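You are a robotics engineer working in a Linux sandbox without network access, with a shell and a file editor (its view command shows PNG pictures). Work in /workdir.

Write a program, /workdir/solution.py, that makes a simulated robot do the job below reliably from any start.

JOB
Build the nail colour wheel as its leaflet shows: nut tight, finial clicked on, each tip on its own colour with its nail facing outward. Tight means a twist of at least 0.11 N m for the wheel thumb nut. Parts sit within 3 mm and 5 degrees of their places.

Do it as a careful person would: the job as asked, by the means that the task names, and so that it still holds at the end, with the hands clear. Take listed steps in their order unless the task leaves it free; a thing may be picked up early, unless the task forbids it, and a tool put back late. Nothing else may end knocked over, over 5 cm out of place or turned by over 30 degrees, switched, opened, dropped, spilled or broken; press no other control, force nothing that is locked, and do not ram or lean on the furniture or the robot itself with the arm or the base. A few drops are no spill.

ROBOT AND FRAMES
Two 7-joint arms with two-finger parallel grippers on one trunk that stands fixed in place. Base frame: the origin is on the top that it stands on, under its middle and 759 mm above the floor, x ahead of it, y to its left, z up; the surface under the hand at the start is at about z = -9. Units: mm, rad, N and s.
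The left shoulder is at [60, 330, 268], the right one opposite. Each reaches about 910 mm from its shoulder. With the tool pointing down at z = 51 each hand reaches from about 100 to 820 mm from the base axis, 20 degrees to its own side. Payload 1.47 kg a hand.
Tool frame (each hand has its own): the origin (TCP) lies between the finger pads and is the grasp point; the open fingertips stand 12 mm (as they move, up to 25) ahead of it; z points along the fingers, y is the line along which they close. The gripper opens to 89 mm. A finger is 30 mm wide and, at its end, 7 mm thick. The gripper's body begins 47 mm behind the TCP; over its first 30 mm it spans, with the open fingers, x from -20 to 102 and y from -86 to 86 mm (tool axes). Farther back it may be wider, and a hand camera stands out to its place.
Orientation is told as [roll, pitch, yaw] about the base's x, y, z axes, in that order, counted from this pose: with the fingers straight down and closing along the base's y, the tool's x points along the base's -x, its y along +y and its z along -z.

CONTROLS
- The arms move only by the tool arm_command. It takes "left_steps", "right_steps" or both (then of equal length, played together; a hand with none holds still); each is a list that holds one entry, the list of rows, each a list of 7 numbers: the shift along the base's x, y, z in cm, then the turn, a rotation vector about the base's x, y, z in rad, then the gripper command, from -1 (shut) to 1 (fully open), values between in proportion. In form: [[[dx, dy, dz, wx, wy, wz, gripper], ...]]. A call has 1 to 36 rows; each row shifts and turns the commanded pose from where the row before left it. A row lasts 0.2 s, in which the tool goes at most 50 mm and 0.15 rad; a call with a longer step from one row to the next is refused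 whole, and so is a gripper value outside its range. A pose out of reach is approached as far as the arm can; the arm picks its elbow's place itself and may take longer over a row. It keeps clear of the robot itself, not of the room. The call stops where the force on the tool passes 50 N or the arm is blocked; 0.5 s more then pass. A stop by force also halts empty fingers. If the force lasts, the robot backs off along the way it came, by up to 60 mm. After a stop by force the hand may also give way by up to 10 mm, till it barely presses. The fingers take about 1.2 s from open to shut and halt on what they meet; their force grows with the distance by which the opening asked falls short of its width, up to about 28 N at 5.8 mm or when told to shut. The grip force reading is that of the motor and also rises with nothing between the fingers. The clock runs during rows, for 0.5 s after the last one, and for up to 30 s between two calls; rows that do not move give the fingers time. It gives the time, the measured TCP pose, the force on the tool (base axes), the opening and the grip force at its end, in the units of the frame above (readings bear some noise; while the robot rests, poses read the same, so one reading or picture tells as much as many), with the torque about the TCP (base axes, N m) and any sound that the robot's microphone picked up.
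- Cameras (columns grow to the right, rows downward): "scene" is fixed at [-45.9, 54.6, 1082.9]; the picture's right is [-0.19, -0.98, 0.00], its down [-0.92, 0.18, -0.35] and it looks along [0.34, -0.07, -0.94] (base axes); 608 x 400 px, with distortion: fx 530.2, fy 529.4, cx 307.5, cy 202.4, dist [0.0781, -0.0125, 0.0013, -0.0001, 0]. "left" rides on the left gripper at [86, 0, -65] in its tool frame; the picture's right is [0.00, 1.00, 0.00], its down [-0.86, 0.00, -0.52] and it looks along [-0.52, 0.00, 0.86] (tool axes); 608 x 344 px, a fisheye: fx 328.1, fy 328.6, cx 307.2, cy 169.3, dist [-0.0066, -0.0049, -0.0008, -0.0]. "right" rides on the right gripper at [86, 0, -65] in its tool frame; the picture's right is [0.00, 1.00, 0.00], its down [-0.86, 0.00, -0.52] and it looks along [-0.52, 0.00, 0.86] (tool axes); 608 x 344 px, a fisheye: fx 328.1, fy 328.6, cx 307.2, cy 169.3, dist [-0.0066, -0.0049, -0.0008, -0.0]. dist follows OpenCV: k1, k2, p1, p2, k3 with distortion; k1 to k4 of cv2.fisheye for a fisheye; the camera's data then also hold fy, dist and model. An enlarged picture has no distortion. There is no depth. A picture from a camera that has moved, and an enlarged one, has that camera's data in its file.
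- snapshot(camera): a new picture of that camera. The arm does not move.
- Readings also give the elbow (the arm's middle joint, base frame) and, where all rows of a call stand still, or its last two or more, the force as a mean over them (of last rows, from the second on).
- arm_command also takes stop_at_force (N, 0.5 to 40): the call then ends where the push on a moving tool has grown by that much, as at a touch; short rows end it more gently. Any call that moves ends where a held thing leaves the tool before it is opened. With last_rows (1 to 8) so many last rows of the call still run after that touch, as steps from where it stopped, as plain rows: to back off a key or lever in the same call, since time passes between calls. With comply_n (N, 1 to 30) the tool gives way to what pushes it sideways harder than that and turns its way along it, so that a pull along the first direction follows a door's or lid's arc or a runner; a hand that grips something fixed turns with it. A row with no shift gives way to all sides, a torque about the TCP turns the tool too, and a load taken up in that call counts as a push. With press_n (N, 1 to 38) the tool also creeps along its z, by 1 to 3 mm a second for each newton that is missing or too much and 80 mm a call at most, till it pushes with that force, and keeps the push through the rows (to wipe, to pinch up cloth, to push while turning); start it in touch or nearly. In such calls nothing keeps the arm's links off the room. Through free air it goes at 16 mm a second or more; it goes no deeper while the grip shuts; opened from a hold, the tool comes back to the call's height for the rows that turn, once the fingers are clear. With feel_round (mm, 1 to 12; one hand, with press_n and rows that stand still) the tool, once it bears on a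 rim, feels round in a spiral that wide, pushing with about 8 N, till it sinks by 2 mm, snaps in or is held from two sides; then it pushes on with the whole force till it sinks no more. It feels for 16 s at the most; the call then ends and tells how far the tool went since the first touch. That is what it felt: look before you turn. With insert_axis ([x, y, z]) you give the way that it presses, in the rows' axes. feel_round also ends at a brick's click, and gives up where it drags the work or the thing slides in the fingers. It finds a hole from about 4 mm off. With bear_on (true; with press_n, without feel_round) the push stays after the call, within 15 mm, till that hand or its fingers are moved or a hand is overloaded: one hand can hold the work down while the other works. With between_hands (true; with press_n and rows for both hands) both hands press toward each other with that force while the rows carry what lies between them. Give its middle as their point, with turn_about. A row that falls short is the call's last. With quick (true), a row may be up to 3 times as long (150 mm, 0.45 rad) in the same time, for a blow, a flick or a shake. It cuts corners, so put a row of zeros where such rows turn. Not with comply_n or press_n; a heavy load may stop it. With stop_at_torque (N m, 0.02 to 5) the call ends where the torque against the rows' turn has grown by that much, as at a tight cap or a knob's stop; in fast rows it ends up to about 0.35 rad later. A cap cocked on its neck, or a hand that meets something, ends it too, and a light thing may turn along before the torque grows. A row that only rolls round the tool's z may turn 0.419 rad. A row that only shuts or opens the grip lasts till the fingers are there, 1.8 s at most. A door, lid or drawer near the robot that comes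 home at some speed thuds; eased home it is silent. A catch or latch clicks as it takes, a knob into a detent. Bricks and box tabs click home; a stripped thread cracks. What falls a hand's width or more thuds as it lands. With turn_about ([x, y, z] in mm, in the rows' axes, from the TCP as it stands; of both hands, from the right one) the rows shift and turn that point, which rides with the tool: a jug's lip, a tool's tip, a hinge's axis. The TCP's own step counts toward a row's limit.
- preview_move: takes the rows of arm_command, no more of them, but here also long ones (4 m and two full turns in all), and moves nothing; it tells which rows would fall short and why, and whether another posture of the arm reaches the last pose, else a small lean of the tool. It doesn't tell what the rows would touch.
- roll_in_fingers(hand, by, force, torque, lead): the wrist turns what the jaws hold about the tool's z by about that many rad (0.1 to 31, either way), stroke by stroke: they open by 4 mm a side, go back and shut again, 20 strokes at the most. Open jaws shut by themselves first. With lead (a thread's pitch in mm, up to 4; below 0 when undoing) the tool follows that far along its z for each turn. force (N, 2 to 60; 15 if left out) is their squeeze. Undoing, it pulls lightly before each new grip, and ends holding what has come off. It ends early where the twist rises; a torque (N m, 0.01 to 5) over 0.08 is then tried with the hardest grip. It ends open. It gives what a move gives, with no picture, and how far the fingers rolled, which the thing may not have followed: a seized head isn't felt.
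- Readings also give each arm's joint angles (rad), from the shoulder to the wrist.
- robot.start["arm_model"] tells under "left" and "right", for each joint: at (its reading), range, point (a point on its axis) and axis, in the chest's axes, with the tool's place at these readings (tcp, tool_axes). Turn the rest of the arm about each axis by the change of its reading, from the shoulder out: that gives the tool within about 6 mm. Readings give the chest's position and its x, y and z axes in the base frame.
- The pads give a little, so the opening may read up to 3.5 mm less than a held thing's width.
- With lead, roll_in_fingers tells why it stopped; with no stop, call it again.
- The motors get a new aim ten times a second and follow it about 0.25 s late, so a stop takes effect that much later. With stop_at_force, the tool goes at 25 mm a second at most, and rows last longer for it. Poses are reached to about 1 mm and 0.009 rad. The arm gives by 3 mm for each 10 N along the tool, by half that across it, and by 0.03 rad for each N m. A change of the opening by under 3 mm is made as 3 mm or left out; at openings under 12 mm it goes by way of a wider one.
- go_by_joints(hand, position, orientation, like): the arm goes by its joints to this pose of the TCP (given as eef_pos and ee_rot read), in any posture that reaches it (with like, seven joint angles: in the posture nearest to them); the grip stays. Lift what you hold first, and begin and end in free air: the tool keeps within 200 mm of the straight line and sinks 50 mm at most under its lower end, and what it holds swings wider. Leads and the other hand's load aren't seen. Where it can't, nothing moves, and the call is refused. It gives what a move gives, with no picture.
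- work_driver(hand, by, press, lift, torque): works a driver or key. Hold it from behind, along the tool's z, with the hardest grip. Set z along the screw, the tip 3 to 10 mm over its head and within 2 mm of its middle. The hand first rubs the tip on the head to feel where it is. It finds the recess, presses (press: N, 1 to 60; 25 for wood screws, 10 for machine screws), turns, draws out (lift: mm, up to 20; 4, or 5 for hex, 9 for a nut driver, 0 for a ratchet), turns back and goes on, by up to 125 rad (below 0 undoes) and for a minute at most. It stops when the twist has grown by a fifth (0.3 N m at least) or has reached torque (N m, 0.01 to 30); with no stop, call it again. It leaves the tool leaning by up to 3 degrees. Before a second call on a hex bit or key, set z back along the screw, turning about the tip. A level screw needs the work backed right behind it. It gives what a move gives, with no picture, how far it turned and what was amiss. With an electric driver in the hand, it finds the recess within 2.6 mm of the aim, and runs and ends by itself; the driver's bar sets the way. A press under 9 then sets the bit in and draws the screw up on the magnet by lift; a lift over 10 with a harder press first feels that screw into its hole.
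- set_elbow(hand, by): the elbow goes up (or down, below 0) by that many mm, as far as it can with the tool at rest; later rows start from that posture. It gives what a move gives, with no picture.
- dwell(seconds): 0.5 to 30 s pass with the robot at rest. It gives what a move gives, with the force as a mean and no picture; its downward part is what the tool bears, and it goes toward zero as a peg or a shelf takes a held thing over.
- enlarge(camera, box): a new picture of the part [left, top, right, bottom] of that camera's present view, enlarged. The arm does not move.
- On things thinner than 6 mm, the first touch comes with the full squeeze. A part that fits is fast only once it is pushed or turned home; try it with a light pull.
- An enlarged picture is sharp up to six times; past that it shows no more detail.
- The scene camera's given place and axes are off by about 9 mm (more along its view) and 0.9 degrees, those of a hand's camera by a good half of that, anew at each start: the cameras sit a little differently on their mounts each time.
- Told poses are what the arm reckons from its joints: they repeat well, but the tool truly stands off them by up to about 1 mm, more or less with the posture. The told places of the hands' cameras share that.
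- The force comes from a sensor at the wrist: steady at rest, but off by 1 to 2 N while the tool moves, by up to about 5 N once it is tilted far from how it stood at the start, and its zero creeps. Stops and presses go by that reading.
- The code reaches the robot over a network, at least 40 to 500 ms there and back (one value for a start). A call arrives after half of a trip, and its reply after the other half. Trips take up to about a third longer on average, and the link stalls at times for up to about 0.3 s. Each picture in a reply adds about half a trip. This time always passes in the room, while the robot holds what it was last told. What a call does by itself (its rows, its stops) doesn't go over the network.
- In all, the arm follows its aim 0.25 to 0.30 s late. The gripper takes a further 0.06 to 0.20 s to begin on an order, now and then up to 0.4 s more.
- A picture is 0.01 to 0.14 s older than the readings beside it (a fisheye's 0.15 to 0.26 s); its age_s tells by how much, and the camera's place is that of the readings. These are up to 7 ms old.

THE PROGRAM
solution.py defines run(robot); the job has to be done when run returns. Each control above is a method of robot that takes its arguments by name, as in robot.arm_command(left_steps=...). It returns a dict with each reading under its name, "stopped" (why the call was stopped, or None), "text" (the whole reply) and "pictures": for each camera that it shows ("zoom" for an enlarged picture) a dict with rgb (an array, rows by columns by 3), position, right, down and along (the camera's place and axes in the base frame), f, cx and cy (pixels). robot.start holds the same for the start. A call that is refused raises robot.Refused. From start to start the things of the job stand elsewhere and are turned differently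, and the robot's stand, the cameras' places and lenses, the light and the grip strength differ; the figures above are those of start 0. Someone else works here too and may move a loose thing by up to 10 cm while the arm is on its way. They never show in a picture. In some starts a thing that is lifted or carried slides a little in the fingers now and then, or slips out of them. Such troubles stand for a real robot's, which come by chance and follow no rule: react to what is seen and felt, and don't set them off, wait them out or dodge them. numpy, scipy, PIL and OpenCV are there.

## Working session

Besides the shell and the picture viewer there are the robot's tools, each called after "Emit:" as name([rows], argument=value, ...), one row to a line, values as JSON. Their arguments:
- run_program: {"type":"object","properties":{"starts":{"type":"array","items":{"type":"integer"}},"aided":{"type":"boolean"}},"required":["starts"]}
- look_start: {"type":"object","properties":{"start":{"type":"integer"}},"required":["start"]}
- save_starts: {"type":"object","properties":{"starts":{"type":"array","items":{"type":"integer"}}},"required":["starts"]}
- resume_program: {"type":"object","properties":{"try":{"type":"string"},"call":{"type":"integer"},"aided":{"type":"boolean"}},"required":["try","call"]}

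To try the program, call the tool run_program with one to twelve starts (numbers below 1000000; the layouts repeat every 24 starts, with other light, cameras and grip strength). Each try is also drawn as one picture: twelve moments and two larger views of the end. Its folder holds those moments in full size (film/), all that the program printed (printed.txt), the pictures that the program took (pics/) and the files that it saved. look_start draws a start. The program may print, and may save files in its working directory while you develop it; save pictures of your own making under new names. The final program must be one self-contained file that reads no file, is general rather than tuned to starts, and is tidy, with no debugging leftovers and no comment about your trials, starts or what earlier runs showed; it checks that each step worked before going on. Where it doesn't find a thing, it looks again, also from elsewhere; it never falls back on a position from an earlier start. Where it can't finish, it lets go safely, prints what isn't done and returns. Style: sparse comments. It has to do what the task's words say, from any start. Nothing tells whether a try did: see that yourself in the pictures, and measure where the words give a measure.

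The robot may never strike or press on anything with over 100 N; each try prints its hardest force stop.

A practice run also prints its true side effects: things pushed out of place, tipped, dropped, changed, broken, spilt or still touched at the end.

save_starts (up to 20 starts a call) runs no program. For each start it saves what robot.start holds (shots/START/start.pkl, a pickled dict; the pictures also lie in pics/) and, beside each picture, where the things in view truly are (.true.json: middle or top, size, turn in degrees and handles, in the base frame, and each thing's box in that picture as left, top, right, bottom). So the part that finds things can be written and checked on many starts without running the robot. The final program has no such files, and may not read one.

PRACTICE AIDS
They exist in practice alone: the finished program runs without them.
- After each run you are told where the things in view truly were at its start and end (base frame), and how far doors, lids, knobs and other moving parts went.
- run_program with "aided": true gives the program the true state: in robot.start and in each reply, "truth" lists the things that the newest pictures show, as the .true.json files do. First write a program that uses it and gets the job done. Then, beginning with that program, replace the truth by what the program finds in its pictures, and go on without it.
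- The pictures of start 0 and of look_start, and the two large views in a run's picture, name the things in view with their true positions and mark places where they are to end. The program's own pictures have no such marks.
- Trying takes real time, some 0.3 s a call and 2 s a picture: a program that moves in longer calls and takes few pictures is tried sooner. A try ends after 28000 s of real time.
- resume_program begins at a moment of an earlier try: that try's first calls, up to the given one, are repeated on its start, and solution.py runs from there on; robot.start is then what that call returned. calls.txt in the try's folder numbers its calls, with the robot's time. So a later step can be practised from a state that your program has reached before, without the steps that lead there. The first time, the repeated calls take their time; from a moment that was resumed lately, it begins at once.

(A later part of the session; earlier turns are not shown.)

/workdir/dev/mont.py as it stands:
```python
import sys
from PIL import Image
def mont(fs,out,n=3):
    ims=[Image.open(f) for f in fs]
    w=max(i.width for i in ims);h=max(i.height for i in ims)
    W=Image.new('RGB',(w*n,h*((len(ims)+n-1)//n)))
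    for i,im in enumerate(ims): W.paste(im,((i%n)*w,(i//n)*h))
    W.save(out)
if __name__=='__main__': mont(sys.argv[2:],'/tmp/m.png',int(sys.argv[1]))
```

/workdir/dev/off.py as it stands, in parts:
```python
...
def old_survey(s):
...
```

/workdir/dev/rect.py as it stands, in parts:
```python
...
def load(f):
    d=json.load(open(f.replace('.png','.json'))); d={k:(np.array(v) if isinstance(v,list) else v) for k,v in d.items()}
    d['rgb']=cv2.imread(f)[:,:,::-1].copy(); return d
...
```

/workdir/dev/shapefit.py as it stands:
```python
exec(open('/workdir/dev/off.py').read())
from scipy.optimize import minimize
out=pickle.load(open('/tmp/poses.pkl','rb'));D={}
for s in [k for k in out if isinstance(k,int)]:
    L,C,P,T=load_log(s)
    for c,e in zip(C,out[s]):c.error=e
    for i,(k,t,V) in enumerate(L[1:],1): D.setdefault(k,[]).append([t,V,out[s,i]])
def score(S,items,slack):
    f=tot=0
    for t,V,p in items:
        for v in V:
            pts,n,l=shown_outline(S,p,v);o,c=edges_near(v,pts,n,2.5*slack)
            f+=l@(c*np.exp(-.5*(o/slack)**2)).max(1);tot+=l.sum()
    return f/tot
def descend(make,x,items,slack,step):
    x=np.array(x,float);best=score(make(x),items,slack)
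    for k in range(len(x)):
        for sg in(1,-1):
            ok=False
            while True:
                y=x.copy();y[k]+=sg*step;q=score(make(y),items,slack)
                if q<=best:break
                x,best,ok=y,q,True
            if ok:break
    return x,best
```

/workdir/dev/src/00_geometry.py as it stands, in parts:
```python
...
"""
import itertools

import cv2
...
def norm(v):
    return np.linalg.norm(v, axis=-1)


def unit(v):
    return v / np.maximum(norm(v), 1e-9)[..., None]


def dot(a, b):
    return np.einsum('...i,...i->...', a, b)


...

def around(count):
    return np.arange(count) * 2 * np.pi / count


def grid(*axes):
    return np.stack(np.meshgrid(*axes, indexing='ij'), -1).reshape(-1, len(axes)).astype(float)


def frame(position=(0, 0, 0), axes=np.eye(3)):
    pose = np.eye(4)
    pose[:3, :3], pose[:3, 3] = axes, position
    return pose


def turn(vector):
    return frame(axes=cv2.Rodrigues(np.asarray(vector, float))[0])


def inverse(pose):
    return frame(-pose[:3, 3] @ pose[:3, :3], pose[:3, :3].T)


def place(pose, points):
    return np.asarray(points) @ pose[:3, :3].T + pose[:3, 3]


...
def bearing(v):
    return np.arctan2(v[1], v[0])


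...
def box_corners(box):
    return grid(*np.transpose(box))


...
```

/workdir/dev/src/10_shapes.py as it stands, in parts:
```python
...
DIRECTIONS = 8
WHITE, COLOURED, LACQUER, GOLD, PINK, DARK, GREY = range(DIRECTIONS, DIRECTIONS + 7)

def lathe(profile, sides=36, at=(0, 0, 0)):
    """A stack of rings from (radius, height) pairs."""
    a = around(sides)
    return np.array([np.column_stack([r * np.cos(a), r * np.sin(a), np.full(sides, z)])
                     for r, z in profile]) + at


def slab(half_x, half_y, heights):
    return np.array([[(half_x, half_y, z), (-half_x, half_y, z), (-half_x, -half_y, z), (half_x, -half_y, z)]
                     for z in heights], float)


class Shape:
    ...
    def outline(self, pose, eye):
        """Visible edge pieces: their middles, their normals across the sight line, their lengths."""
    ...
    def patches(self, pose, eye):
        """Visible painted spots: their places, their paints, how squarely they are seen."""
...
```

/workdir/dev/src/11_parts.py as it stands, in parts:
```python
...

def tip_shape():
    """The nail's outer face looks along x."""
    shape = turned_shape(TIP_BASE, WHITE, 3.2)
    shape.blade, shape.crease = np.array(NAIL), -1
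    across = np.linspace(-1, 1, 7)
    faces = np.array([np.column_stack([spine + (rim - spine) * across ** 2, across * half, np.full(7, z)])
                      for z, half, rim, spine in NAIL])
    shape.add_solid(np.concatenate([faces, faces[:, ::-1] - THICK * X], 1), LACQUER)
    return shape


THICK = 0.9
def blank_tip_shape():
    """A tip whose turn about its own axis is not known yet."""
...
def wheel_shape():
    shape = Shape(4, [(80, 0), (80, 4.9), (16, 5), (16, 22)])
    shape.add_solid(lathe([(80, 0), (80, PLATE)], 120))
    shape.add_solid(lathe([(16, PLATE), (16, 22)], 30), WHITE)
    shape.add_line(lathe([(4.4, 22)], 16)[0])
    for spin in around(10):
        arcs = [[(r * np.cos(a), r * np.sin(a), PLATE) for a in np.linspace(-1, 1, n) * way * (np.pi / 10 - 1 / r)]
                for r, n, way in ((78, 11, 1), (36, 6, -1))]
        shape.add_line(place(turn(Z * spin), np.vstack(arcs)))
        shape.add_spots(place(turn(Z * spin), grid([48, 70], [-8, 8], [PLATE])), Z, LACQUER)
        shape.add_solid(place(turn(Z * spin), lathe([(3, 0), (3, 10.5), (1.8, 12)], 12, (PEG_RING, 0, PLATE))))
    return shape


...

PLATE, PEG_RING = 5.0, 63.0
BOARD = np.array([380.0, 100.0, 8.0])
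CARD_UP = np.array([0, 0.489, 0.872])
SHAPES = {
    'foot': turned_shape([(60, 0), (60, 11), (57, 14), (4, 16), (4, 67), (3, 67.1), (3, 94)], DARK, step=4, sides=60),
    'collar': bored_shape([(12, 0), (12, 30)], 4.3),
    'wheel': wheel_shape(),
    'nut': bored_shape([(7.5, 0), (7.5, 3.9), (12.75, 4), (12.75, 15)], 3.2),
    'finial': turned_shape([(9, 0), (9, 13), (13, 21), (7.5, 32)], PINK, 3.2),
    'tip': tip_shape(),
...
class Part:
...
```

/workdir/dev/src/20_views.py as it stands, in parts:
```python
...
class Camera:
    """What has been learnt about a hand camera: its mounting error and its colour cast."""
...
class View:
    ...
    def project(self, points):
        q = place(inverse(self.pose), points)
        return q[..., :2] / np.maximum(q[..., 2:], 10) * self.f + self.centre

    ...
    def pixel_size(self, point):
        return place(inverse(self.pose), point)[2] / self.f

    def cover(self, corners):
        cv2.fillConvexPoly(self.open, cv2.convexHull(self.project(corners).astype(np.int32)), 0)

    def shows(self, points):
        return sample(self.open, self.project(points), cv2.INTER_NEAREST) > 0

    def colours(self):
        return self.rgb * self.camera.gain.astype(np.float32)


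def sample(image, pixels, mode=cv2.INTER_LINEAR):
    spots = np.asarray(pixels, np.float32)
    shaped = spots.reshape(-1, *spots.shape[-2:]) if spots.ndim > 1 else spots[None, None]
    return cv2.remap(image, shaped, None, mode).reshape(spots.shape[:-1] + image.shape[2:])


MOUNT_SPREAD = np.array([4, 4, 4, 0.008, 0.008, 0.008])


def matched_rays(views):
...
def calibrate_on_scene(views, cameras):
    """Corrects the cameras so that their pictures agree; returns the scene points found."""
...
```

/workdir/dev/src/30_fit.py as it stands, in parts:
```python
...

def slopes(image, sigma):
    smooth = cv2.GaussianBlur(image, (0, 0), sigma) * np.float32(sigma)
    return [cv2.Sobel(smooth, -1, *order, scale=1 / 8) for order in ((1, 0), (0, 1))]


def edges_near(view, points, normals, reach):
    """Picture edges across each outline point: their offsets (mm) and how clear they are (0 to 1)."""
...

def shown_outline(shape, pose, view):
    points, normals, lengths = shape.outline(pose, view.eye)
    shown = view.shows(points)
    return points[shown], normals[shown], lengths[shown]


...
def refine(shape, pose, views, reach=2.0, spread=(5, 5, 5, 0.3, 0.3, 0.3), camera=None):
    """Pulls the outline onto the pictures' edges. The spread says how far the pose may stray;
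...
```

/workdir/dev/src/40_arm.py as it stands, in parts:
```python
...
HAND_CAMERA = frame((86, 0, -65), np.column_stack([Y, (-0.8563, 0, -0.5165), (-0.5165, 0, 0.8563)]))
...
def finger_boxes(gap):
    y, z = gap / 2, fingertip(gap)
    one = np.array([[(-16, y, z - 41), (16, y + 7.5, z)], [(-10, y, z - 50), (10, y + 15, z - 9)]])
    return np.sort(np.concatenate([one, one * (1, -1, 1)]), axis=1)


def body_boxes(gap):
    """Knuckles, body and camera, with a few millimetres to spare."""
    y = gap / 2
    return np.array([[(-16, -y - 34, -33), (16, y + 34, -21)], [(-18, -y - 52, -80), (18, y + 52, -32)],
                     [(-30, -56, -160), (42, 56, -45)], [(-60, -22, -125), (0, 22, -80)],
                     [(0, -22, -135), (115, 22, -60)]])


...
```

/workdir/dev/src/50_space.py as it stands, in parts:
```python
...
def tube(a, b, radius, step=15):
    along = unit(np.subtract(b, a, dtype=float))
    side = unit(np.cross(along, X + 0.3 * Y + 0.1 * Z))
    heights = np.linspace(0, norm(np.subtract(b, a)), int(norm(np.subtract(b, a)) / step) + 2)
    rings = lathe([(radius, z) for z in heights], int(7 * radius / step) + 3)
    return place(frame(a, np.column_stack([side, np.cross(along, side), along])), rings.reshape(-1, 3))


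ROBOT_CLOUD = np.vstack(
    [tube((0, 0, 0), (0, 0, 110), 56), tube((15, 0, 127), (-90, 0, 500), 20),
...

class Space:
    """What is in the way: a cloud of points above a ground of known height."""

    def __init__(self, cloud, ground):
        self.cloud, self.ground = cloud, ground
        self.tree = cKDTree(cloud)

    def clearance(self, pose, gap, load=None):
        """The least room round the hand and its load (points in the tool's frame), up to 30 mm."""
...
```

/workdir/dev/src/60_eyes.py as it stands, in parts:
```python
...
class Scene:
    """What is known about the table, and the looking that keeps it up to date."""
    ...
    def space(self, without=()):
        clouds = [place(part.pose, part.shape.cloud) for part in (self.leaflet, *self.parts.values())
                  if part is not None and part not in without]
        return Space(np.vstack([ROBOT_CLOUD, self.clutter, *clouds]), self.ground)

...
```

View /tmp/m.png

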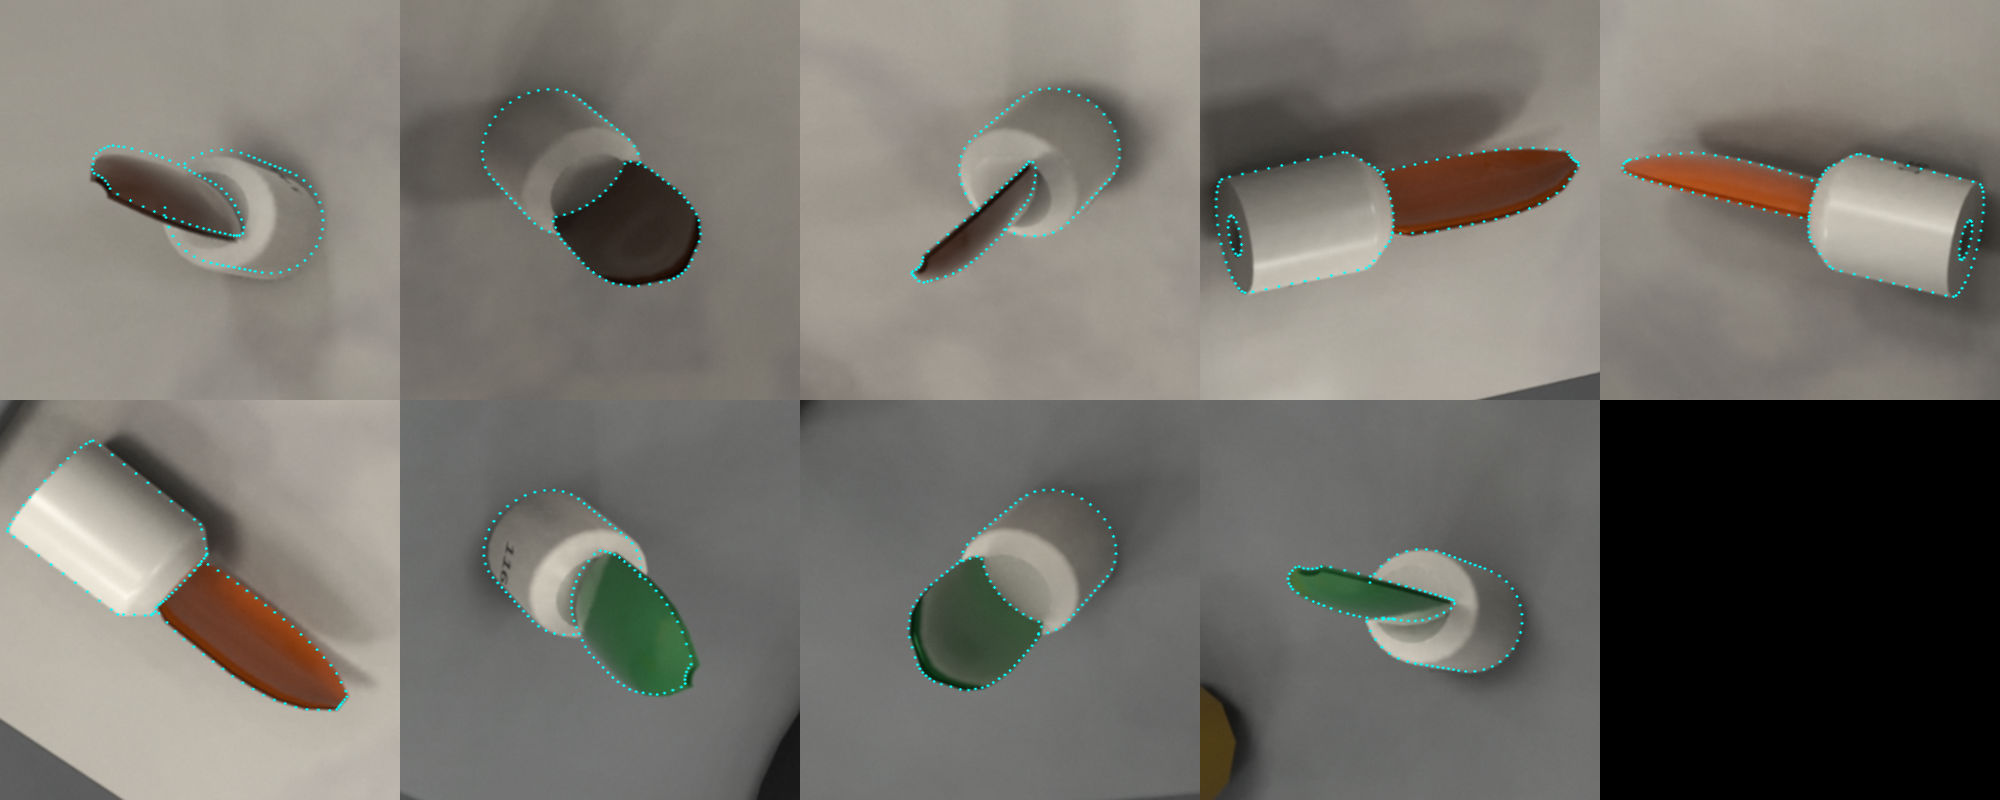

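```bash
cd /workdir; python3 - <<'E'
p='dev/src/11_parts.py';s=open(p).read()
a=s.index('def tip_shape')
s='''TIP_BASE = [(9, 0), (9, 17.8), (6.1, 21)]
# Rows of (height, half width, x of the rims, x of the spine).
NAIL = [(21.1, 6.6, 0.5, 2.6), (26, 7.7, 0.8, 3.0), (31, 7.8, 0.8, 3.5), (36, 7.75, 0.8, 3.5),
        (41, 7.0, 0.65, 3.1), (45.5, 5.2, 0.15, 1.7), (49.5, 1.75, -0.5, 0.0)]


'''+s[a:]
for a,b in [("THICK * X","0.9 * X"),("THICK = 0.9\n",""),("(4.4, 22)","(4.3, 22)"),("- 1 / r","- 1.5 / r"),("(78, 11","(77.8, 11"),("(3, 0), (3, 10.5), (1.8, 12)","(3.1, 0), (3.1, 9.7), (1.5, 11.7)"),("5.0, 63.0","5.0, 64.0"),
 ("[(60, 0), (60, 11), (57, 14), (4, 16), (4, 67), (3, 67.1), (3, 94)], DARK, step=4, sides=60)","[(60, 0), (60, 11.2), (56.2, 15), (4, 16), (4, 67), (3, 67.1), (3, 93), (2.1, 94)],\n                         DARK, step=4, sides=60)"),
 ("(7.5, 3.9), (12.75, 4), (12.75, 15)], 3.2","(7.5, 4.8), (12.75, 4.9), (12.75, 15)], 3.4"),("[(9, 0), (9, 13), (13, 21), (7.5, 32)], PINK, 3.2","[(9, 0), (9, 11.7), (12.6, 19.7), (12.1, 22.4), (8.8, 30.2), (6.5, 32)], PINK, 3.4")]:
    assert a in s,a; s=s.replace(a,b)
open(p,'w').write(s)
p='dev/src/10_shapes.py';s=open(p).read()
s=s.replace("WHITE, COLOURED, LACQUER, GOLD, PINK, DARK, GREY = range(DIRECTIONS, DIRECTIONS + 7)","WHITE, LACQUER, GOLD, PINK, DARK, GREY = range(DIRECTIONS, DIRECTIONS + 6)")
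open(p,'w').write(s)
p='dev/src/20_views.py';s=open(p).read()
s=s.replace('''        return self.rgb * self.camera.gain.astype(np.float32)
''','''        return self.rgb * self.camera.gain.astype(np.float32)

    def reduced(self, scale):
        """A copy of the picture at a coarser scale."""
        small = copy.copy(self)
        size = np.round(np.multiply(self.open.shape[::-1], min(scale, 1))).astype(int)
        scale = size[0] / self.open.shape[1]
        small.rgb = cv2.resize(self.rgb, tuple(size), interpolation=cv2.INTER_AREA)
        small.open = cv2.resize(self.open, tuple(size), interpolation=cv2.INTER_NEAREST)
        small.f, small.centre, small.slopes = self.f * scale, (self.centre + 0.5) * scale - 0.5, None
        return small
''').replace('''    def cover(self, corners):
        cv2.fillConvexPoly(self.open, cv2.convexHull(self.project(corners).astype(np.int32)), 0)
''','''    def cover(self, corners):
        """Leaves out what the hull of these points hides."""
        hull = cv2.convexHull(self.project(corners).astype(np.int32))
        cv2.fillConvexPoly(self.open, hull, 0)
''')
s=s.replace('''MOUNT_SPREAD = np.array([4, 4, 4,''','''def top_view(views, height, size=3.0):
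    """The table as if seen from far above, pieced together from many pictures."""
    x, y = np.arange(-350, 1050, size), np.arange(1200, -1200, -size)
    points = grid(y, x, [height])[:, [1, 0, 2]].reshape(len(y), len(x), 3)
    total, weights = np.zeros(points.shape), np.full(points.shape[:2], 1e-9)
    for view in views:
        colours, pixels = cv2.GaussianBlur(view.colours(), (0, 0), 1.2), view.project(points)
        weight = sample(cv2.blur(cv2.erode(view.open, np.ones((51, 51)), borderValue=0) * 1.0, (41, 41)), pixels)
        total += sample(colours, pixels) * (200 / np.percentile(colours, 90) * weight)[..., None]
        weights += weight
    picture = dict(rgb=np.clip(total / weights[..., None], 0, 255), position=(x[0], y[0], height + 1e5),
                   right=X, down=-Y, along=-Z, f=1e5 / size, cx=0, cy=0)
    top = View(picture, Camera())
    top.open = cv2.erode((weights > 0.01).astype(np.uint8), np.ones((7, 7)))
    return top


MOUNT_SPREAD = np.array([4, 4, 6,''')
open(p,'w').write(s)
p='dev/src/00_geometry.py';s=open(p).read()
s=s.replace("import itertools\n","import copy\nimport itertools\nfrom collections import namedtuple\n")
s=s.replace('''def around(''','''def ramp(value, low, high):
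    return np.clip((value - low) / (high - low), 0, 1)


def around(''')
open(p,'w').write(s)
p='dev/src/30_fit.py';s=open(p).read()
s=s[:s.index('def shown_outline')]+'''def refine(shape, pose, views, reach=2.0, spread=FREE, camera=None):
    """Pulls the outline onto the pictures' edges; the score is the share of it that they bear out.

    The spread says how far the pose may stray. Each picture may shift a little, as the arm's own
    reckoning does; a camera that is given has its mounting error adjusted as well.
    """
    mount = MOUNT_SPREAD / 5 if camera else np.full(6, 1e-6)
    prior = np.concatenate([spread, mount, np.full(2 * len(views), 0.2)]) ** -2.0
    moved, strips = np.zeros(len(prior)), []
    for slack in [*np.geomspace(reach, 0.25, 6), 0.25]:
        middle, strips = place(pose, shape.middle), []
        for k, view in zip(range(12, len(prior), 2), views):
            axes, eye = view.pose[:3, :3], view.eye
            points, normals, lengths = shape.outline(frame(axes[:, :2] @ moved[k:k + 2]) @ pose, eye)
            shown = view.shows(points)
            if shown.any():
                points, normals = points[shown], normals[shown]
                width = np.hypot(slack, 0.7 * view.pixel_size(middle))
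                gains = np.zeros((len(points), len(prior)))
                gains[:, :12] = np.hstack([normals, np.cross(points - middle, normals),
                                           -normals @ axes, -np.cross(points - eye, normals) @ axes])
                gains[:, k:k + 2] = normals @ axes[:, :2]
                strips.append((gains, lengths[shown], width, *edges_near(view, points, normals, 2.5 * width)))
        step = np.zeros(len(prior))
        for _ in range(4):
            stiffness, pull = np.diag(prior), -prior * moved
            for gains, lengths, width, offsets, clear in strips:
                votes = clear ** 2 * np.exp(-0.5 * ((offsets - (gains @ step)[:, None]) / width) ** 2)
                weight = lengths / (votes.sum(1) + 0.15) / (4 * width ** 2)
                stiffness = stiffness + (gains.T * weight * votes.sum(1)) @ gains
                pull = pull + gains.T @ (weight * dot(votes, offsets))
            step = np.linalg.solve(stiffness, pull)
        moved += step
        pose = frame(middle + step[:3]) @ turn(step[3:6]) @ frame(-middle) @ pose
        if camera:
            camera.error = camera.error + step[6:12]
    found = sum(lengths @ (clear * np.exp(-0.5 * (offsets / width) ** 2)).max(1)
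                for _, lengths, width, offsets, clear in strips)
    return Fit(found / (sum(strip[1].sum() for strip in strips) + shape.radius), pose)


def best(fits):
    return max(fits, key=lambda fit: fit.score)


def paint_maps(view):
    """How well each pixel goes with each paint, in the order of the paints' numbers."""
    hue, saturation, value = cv2.split(cv2.cvtColor(cv2.GaussianBlur(view.colours(), (0, 0), 0.7), cv2.COLOR_RGB2HSV))
    saturation *= value / (value + 12)
    light = value / np.median(value[view.open > 0] if view.open.any() else value)
    coloured, dark = ramp(saturation, 0.14, 0.28), ramp(light, 0.8, 0.45)
    return [(1 - coloured) * ramp(light, 0.6, 1.0), np.maximum(coloured, dark),
            ramp(saturation, 0.25, 0.45) * ramp(abs(hue - 42), 28, 16), coloured * ramp(abs(hue - 330), 30, 18),
            (1 - coloured) * ramp(light, 0.8, 0.25), (1 - coloured) * ramp(abs(light - 0.63), 0.25, 0.12)]


def cue_maps(view):
    """Edge maps by direction, then the paint maps; neutral where the picture shows nothing."""
    gx, gy = slopes(view.colours(), 0.9)
    maps = []
    for angle in around(2 * DIRECTIONS)[:DIRECTIONS]:
        c, s = np.float32(np.cos(angle)), np.float32(np.sin(angle))
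        rise = np.maximum(norm(gx * c + gy * s) - 1.2 * norm(gy * c - gx * s), 0)
        maps.append(rise / (rise + 3))
    maps = (np.array(maps + paint_maps(view), np.float32) - NEUTRAL) * view.open + NEUTRAL
    return np.pad(maps, ((0, 0), (1, 1), (1, 1)), constant_values=NEUTRAL)


def spread_over(weights, count):
    return np.searchsorted(np.cumsum(weights), (np.arange(count) + 0.5) / count * weights.sum())[:len(weights) * count]


def search(shape, views, turns, spots, size, keep=1, cues=40):
    """Tries the shape's middle at all the spots in all the turns, at `size` mm a pixel."""
    centre = spots.mean(0)
    views = [view.reduced(view.pixel_size(centre) / size) for view in views if view.pixel_size(centre) > 0.02]
    maps, fits = [cue_maps(view) for view in views], []
    for rotation in turns:
        pose, scores = frame(centre) @ rotation @ frame(-shape.middle), np.zeros(len(spots))
        for view, layers in zip(views, maps):
            axes, eye = view.pose[:3, :3], view.eye
            points, normals, lengths = shape.outline(pose, eye)
            k = spread_over(lengths, cues)
            across = view.project(points[k] + normals[k]) - view.project(points[k])
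            painted, paints, facing = shape.patches(pose, eye)
            j = spread_over(facing, cues // 2)
            layer = np.concatenate([np.round(bearing(across.T) / np.pi * DIRECTIONS).astype(int) % DIRECTIONS, paints[j]])
            near = ((np.vstack([points[k], painted[j]]) - eye) @ axes).astype(np.float32)
            x, y, z = near.T[:, None] + ((spots - centre) @ axes).astype(np.float32).T[:, :, None]
            z = np.float32(view.f) / np.maximum(z, 10)
            column, row = (np.clip(v * z + np.float32(c + 1.5), 0, limit - 1).astype(np.int32)
                           for v, c, limit in zip((x, y), view.centre, layers.shape[:0:-1]))
            scores += layers[layer, row, column].mean(1) / len(views)
        fits.append(Fit(scores.max(), frame(spots[scores.argmax()] - centre) @ pose))
    return sorted(fits, key=lambda fit: -fit.score)[:keep]


def block(centre, reach, step):
    """Spots on a lattice round a centre."""
    return centre + grid(*(np.arange(-(r // step), r // step + 1) * step for r in np.broadcast_to(reach, 3)))


def spins(count, span=2 * np.pi, start=np.eye(4)):
    return [frame(axes=start[:3, :3]) @ turn(Z * span * ((k + 0.5) / count - 0.5)) for k in range(count)]


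def standing_out(view, height):
    """How much each pixel differs from its wider surroundings; large coloured things are left out."""
    colours = view.colours()
    scale = (view.eye[2] - height) / view.f
    coloured = cv2.morphologyEx((paint_maps(view)[0] + ramp(-colours.max(2), -255, -254) * 0 < -1).astype(np.uint8), cv2.MORPH_OPEN, np.ones((3, 3)))
    chroma = np.ptp(colours, axis=2) / (colours.max(2) + 12) > 0.2
    wide = cv2.morphologyEx(chroma.astype(np.uint8), cv2.MORPH_OPEN, disc(36 / scale))
    view.open &= 1 - cv2.dilate(wide, disc(30 / scale))
    behind = cv2.medianBlur(view.rgb, int(35 / scale) * 2 + 1) * view.camera.gain
    change = (colours - behind) / (behind.mean(2, keepdims=True) + 20)
    change = abs(change.mean(2)) + 2 * np.ptp(change, axis=2)
    change = cv2.morphologyEx(change.astype(np.float32), cv2.MORPH_OPEN, disc(5 / scale))
    return cv2.GaussianBlur(ramp(change, 0.1, 0.45), (0, 0), 3.5 / scale)


def disc(diameter):
    return cv2.getStructuringElement(cv2.MORPH_ELLIPSE, (int(diameter / 2) * 2 + 1,) * 2)
'''
s=s.replace("def slopes(","""Fit = namedtuple('Fit', 'score pose')
FREE = (5, 5, 5, 0.3, 0.3, 0.3)
LEVEL = (5, 5, 5, 1e-4, 1e-4, 0.3)
NEUTRAL = 0.3


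def slopes(""",1)
s='\n'.join(l for l in s.split('\n') if 'ramp(-colours' not in l)
open(p,'w').write(s)
p='dev/src/60_eyes.py';s=open(p).read()
s+='''
    def find_furniture(self, views):
        """The table's height, the two large parts, the board and the leaflet."""
        points = calibrate_on_scene(views, [arm.camera for arm in self.arms])
        self.place_furniture(views, points)

    def place_furniture(self, views, points):
        heights = points[abs(points[:, 2]) < 30, 2]
        level = max(heights[::5], key=lambda z: (abs(heights - z) < 1.5).sum())
        self.table = float(np.median(heights[abs(heights - level) < 3]))
        height = self.table + BOARD[2]
        top = top_view(views, height)
        for kind, turns in (('wheel', spins(4, np.pi / 5)), ('foot', spins(1))):
            shape = SHAPES[kind]
            spots = block((350, 0, height) + shape.middle, (650, 1150, 0), 4.5)
            pose = search(shape, [top], turns, spots, 4.5, cues=60)[0].pose
            self.parts[kind] = Part(kind, refine(shape, pose, views, 4).pose)
        spots = block(self.parts['foot'].pose[:3, 3] * (1, 1, 0) + height * Z, (200, 200, 0), 8)
        pose = search(SHAPES['board'], [top], spins(120, np.pi), spots, 8, cues=80)[0].pose
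        self.board = refine(SHAPES['board'], pose, views, 5, (20, 20, 0.5, 1e-4, 1e-4, 0.1)).pose
        shape, fits = SHAPES['leaflet'], []
        for side in (self.board, self.board @ turn(Z * np.pi)):
            spots = place(side, block((0, 170, -BOARD[2]) + shape.middle, (180, 90, 0), 9))
            near = [view for view in views if view.shows(place(side, shape.cloud + 170 * Y)).mean() > 0.1]
            if near:
                rough = search(shape, near, spins(17, 1.0, side), spots, 6, keep=3, cues=70)
                fits += [refine(shape, fit.pose, near, 5, (20, 20, 1, 1e-4, 1e-4, 0.1)) for fit in rough]
        self.leaflet = Part('leaflet', best(fits).pose)
        self.leaflet.scores = [round(f.score, 2) for f in fits]

    def candidates(self, views, centre, reach):
        """Places where something small stands out in all the pictures, the likeliest first."""
        step = 4
        x, y = (np.arange(-r, r, step) for r in reach)
        heights = self.table + np.arange(8, 50, 8)
        points = place(centre, grid(x, y, [0]))[:, None] * (1, 1, 0) + heights[:, None] * Z
        points = points.reshape(len(x), -1, 3)
        total, count = np.zeros(points.shape[:2]), np.zeros(points.shape[:2])
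        for view in views:
            view = view.reduced((view.eye[2] - self.table) / view.f / 1.5)
            for solid in self.solids():
                view.cover(solid)
            pixels, change = view.project(points), standing_out(view, self.table)
            shown = sample(cv2.erode(view.open, disc(5)), pixels)
            total += np.sqrt(sample(change, pixels)) * shown
            count += shown
        scores = (total / (count + 0.7)).reshape(len(x), len(y), -1)
        flat = scores.max(2)
        peaks = np.argwhere((flat == ndimage.maximum_filter(flat, footprint=disc(9))) & (flat > 0.3))
        points = points.reshape(*scores.shape, 3)
        return sorted(((flat[i, j], points[i, j, scores[i, j].argmax()]) for i, j in peaks), key=lambda c: -c[0])

    def solids(self):
        """Convex pieces of the large things that hide the table."""
        yield place(self.leaflet.pose, self.leaflet.shape.cloud)
        yield from ROBOT_PIECES
        for kind, radius, height in (('wheel', 82, 8), ('foot', 63, 16), ('foot', 7, 98)):
            yield place(self.parts[kind].pose, lathe([(radius, 0), (radius, height)]).reshape(-1, 3))
'''
open(p,'w').write(s)
p='dev/src/50_space.py';s=open(p).read()
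a=s.index('ROBOT_CLOUD =');b=s.index('class Space')
s=s[:a]+'''# The camera mast with its bracket, and the arms' columns.
ROBOT_PIECES = [tube((0, 0, -5), (0, 0, 110), 56), tube((15, 0, 127), (-90, 0, 500), 20),
                grid(np.linspace(-100, 86, 14), np.linspace(-28, 28, 5), [100, 130]),
                *(tube((60, y, low), (60, y, high), radius) for y in (-330, 330)
                  for low, high, radius in ((0, 20, 62), (20, 200, 52), (200, 330, 80)))]


'''+s[b:]
open(p,'w').write(s)
E
sed -i 's/\[ROBOT_CLOUD, /[*ROBOT_PIECES, /' dev/src/60_eyes.py
cat >> dev/off.py <<'E'
def scene(C):
    class R: start=pickle.load(open('/workdir/shots/0/start.pkl','rb'))
    sc=Scene(R)
    for a,c in zip(sc.arms,C):a.camera=c
    return sc
E
cat > dev/test_survey.py <<'E'
exec(open('/workdir/dev/off.py').read())
for s in map(int,sys.argv[1:]):
    V,C,P,T=old_survey(s);sc=scene(C);t0=time.time()
    for v in V:
        for b in np.concatenate([finger_boxes(89),body_boxes(89)[:1]]): v.cover(place(v.told@inverse(HAND_CAMERA),box_corners(b)))
    sc.place_furniture(V,P);t1=time.time();g=lambda n:[t for t in T if n in t['name']]
    L=g('leaf');le=(place(sc.leaflet.pose,94.5*Y)-L[0]['centre'])[:2].round() if L else None
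    c=sc.candidates(V,sc.board,(560,300));Q=np.array([p for _,p in c])
    small=[t for t in T if t['size'][0]<30 and ('wheel' in t['name'] or 'tip' in t['name'])]
    rk=[(lambda k:int(k[0]) if len(k) else -1)(np.flatnonzero(norm(Q[:,:2]-t['centre'][:2])<(22 if t['tilt']>30 else 12))) for t in small]
    print(s,[round(norm((sc.parts[k].middle-g(n)[0]['centre'])[:2])) for k,n in(('foot','foot'),('wheel','shade wheel'))],le,float(max(sc.leaflet.scores)),float(min(sc.leaflet.scores)),abs(place(inverse(sc.board),sc.leaflet.pose[:3,3]))[:2].round(),len(c),'miss',rk.count(-1),sorted(rk)[-3:],round(c[max(rk)][0],2),round(t1-t0),round(time.time()-t1),flush=True)
E
export OMP_NUM_THREADS=1; python3 dev/test_survey.py $(seq 24 35) > /tmp/o1 2>&1 & python3 dev/test_survey.py $(seq 36 47) > /tmp/o2 2>&1; wait; cat /tmp/o1 /tmp/o2
```

```text
/workdir/dev/src/30_fit.py:126: RuntimeWarning: Mean of empty slice.
  scores += layers[layer, row, column].mean(1) / len(views)
numpy/_core/_methods.py:136: RuntimeWarning: invalid value encountered in divide
  ret = um.true_divide(
Traceback (most recent call last):
  File "/workdir/dev/test_survey.py", line 6, in <module>
    sc.place_furniture(V,P);t1=time.time();g=lambda n:[t for t in T if n in t['name']]
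    ~~~~~~~~~~~~~~~~~~^^^^^
  File "/workdir/dev/src/60_eyes.py", line 116, in place_furniture
    fits += [refine(shape, fit.pose, near, 5, (20, 20, 1, 1e-4, 1e-4, 0.1)) for fit in rough]
             ~~~~~~^^^^^^^^^^^^^^^^^^^^^^^^^^^^^^^^^^^^^^^^^^^^^^^^^^^^^^^^
  File "/workdir/dev/src/30_fit.py", line 48, in refine
    shown = view.shows(points)
  File "/workdir/dev/src/20_views.py", line 51, in shows
    return sample(self.open, self.project(points), cv2.INTER_NEAREST) > 0
           ~~~~~~^^^^^^^^^^^^^^^^^^^^^^^^^^^^^^^^^^^^^^^^^^^^^^^^^^^^
  File "/workdir/dev/src/20_views.py", line 69, in sample
    shaped = spots.reshape(-1, *spots.shape[-2:]) if spots.ndim > 1 else spots[None, None]
             ~~~~~~~~~~~~~^^^^^^^^^^^^^^^^^^^^^^^
ValueError: cannot reshape array of size 0 into shape (0,2)
/workdir/dev/src/30_fit.py:126: RuntimeWarning: Mean of empty slice.
  scores += layers[layer, row, column].mean(1) / len(views)
numpy/_core/_methods.py:136: RuntimeWarning: invalid value encountered in divide
  ret = um.true_divide(
Traceback (most recent call last):
  File "/workdir/dev/test_survey.py", line 6, in <module>
    sc.place_furniture(V,P);t1=time.time();g=lambda n:[t for t in T if n in t['name']]
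    ~~~~~~~~~~~~~~~~~~^^^^^
  File "/workdir/dev/src/60_eyes.py", line 116, in place_furniture
    fits += [refine(shape, fit.pose, near, 5, (20, 20, 1, 1e-4, 1e-4, 0.1)) for fit in rough]
             ~~~~~~^^^^^^^^^^^^^^^^^^^^^^^^^^^^^^^^^^^^^^^^^^^^^^^^^^^^^^^^
  File "/workdir/dev/src/30_fit.py", line 48, in refine
    shown = view.shows(points)
  File "/workdir/dev/src/20_views.py", line 51, in shows
    return sample(self.open, self.project(points), cv2.INTER_NEAREST) > 0
           ~~~~~~^^^^^^^^^^^^^^^^^^^^^^^^^^^^^^^^^^^^^^^^^^^^^^^^^^^^
  File "/workdir/dev/src/20_views.py", line 69, in sample
    shaped = spots.reshape(-1, *spots.shape[-2:]) if spots.ndim > 1 else spots[None, None]
             ~~~~~~~~~~~~~^^^^^^^^^^^^^^^^^^^^^^^
ValueError: cannot reshape array of size 0 into shape (0,2)
```

```bash
cd /workdir; python3 - <<'E'
p='dev/src/11_parts.py';s=open(p).read();s=s.replace("np.array([0, 0.489, 0.872])","unit(np.array([0, 0.489, 0.872]))");open(p,'w').write(s)
p='dev/src/20_views.py';s=open(p).read();s=s.replace("    shaped = spots","    if not spots.size:\n        return np.zeros(spots.shape[:-1] + image.shape[2:], image.dtype)\n    shaped = spots");open(p,'w').write(s)
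E
export OMP_NUM_THREADS=1; python3 dev/test_survey.py $(seq 24 35) > /tmp/o1 2>&1 & python3 dev/test_survey.py $(seq 36 47) > /tmp/o2 2>&1; wait; cat /tmp/o1 /tmp/o2 | tail -30
```

```text
24 [1, 1] [-1. -1.] 0.53 0.21 [ 31. 144.] 73 miss 1 [30, 35, 36] 0.58 5 1
25 [1, 1] [ 160. -424.] 0.16 0.13 [42. 97.] 78 miss 3 [22, 38, 46] 0.45 5 1
26 [1, 0] [-1. -0.] 0.52 0.04 [ 38. 149.] 58 miss 0 [21, 23, 25] 0.65 5 1
27 [1, 1] [-1.  1.] 0.48 0.15 [ 23. 151.] 52 miss 0 [14, 16, 22] 0.7 4 1
28 [1, 0] [ 0. -1.] 0.47 0.19 [ 34. 152.] 62 miss 0 [25, 27, 38] 0.58 5 1
Traceback (most recent call last):
  File "/workdir/dev/test_survey.py", line 9, in <module>
    small=[t for t in T if t['size'][0]<30 and ('wheel' in t['name'] or 'tip' in t['name'])]
                           ~^^^^^^^^
KeyError: 'size'
36 [0, 1] [-0. -0.] 0.42 0.16 [ 51. 136.] 65 miss 0 [13, 14, 22] 0.77 5 1
37 [436, 1] [-149.   96.] 0.24 0.06 [130.  99.] 70 miss 5 [15, 20, 23] 0.8 5 1
38 [1, 1] [-0. -0.] 0.48 0.04 [  1. 149.] 47 miss 0 [20, 23, 25] 0.63 5 1
39 [1, 2] [ 1. -1.] 0.44 0.04 [ 30. 129.] 67 miss 1 [21, 27, 30] 0.63 5 2
40 [1, 1] [-0. -2.] 0.47 0.2 [ 72. 148.] 79 miss 0 [23, 24, 25] 0.71 5 2
41 [1, 1] [-1.  0.] 0.48 0.04 [ 16. 143.] 53 miss 0 [19, 20, 21] 0.71 5 1
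Traceback (most recent call last):
  File "/workdir/dev/test_survey.py", line 9, in <module>
    small=[t for t in T if t['size'][0]<30 and ('wheel' in t['name'] or 'tip' in t['name'])]
                           ~^^^^^^^^
KeyError: 'size'
```

```bash
cd /workdir
sed -i "s/t\['size'\]\[0\]<30/t.get('size',[99])[0]<30/" dev/test_survey.py; cat >> dev/test_survey.py <<'E'
    top=top_view(V,sc.table+8);G=place(sc.board,grid(np.arange(330,-330,-1.8),np.arange(-590,590,1.8),[0])[:,[1,0,2]]).reshape(367,-1,3)
    im=sample(top.rgb,top.project(G)).copy();px=lambda p:tuple(((place(inverse(sc.board),p)[:2]*(1,-1)+(590,330))/1.8).astype(int).tolist())
    cv2.polylines(im,[np.array([px(p) for p in place(sc.board,slab(380,100,[0])[0])])],True,(0,255,0));cv2.circle(im,px(sc.parts['foot'].middle),33,(0,255,255))
    for i,(q,p) in enumerate(c[:34]): cv2.putText(im,str(i),px(p),0,.4,(0,0,255) if i in rk else (255,0,0))
    cv2.imwrite(f'/tmp/top{s}.png',im[:,:,::-1])
E
export OMP_NUM_THREADS=1; python3 dev/test_survey.py 24 25 28 & python3 dev/test_survey.py 37 39 40; wait; python3 dev/mont.py 3 /tmp/top{24,25,28,37,39,40}.png
```

```text
24 [1, 1] [-1. -1.] 0.53 0.21 [ 31. 144.] 73 miss 1 [30, 35, 36] 0.58 5 1
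37 [436, 1] [-149.   96.] 0.24 0.06 [130.  99.] 70 miss 5 [15, 20, 23] 0.8 6 1
25 [1, 1] [ 160. -424.] 0.16 0.13 [42. 97.] 78 miss 3 [22, 38, 46] 0.45 5 2
39 [1, 2] [ 1. -1.] 0.44 0.04 [ 30. 129.] 67 miss 1 [21, 27, 30] 0.63 5 2
28 [1, 0] [ 0. -1.] 0.47 0.19 [ 34. 152.] 62 miss 0 [25, 27, 38] 0.58 5 1
40 [1, 1] [-0. -2.] 0.47 0.2 [ 72. 148.] 79 miss 0 [23, 24, 25] 0.71 5 1
```

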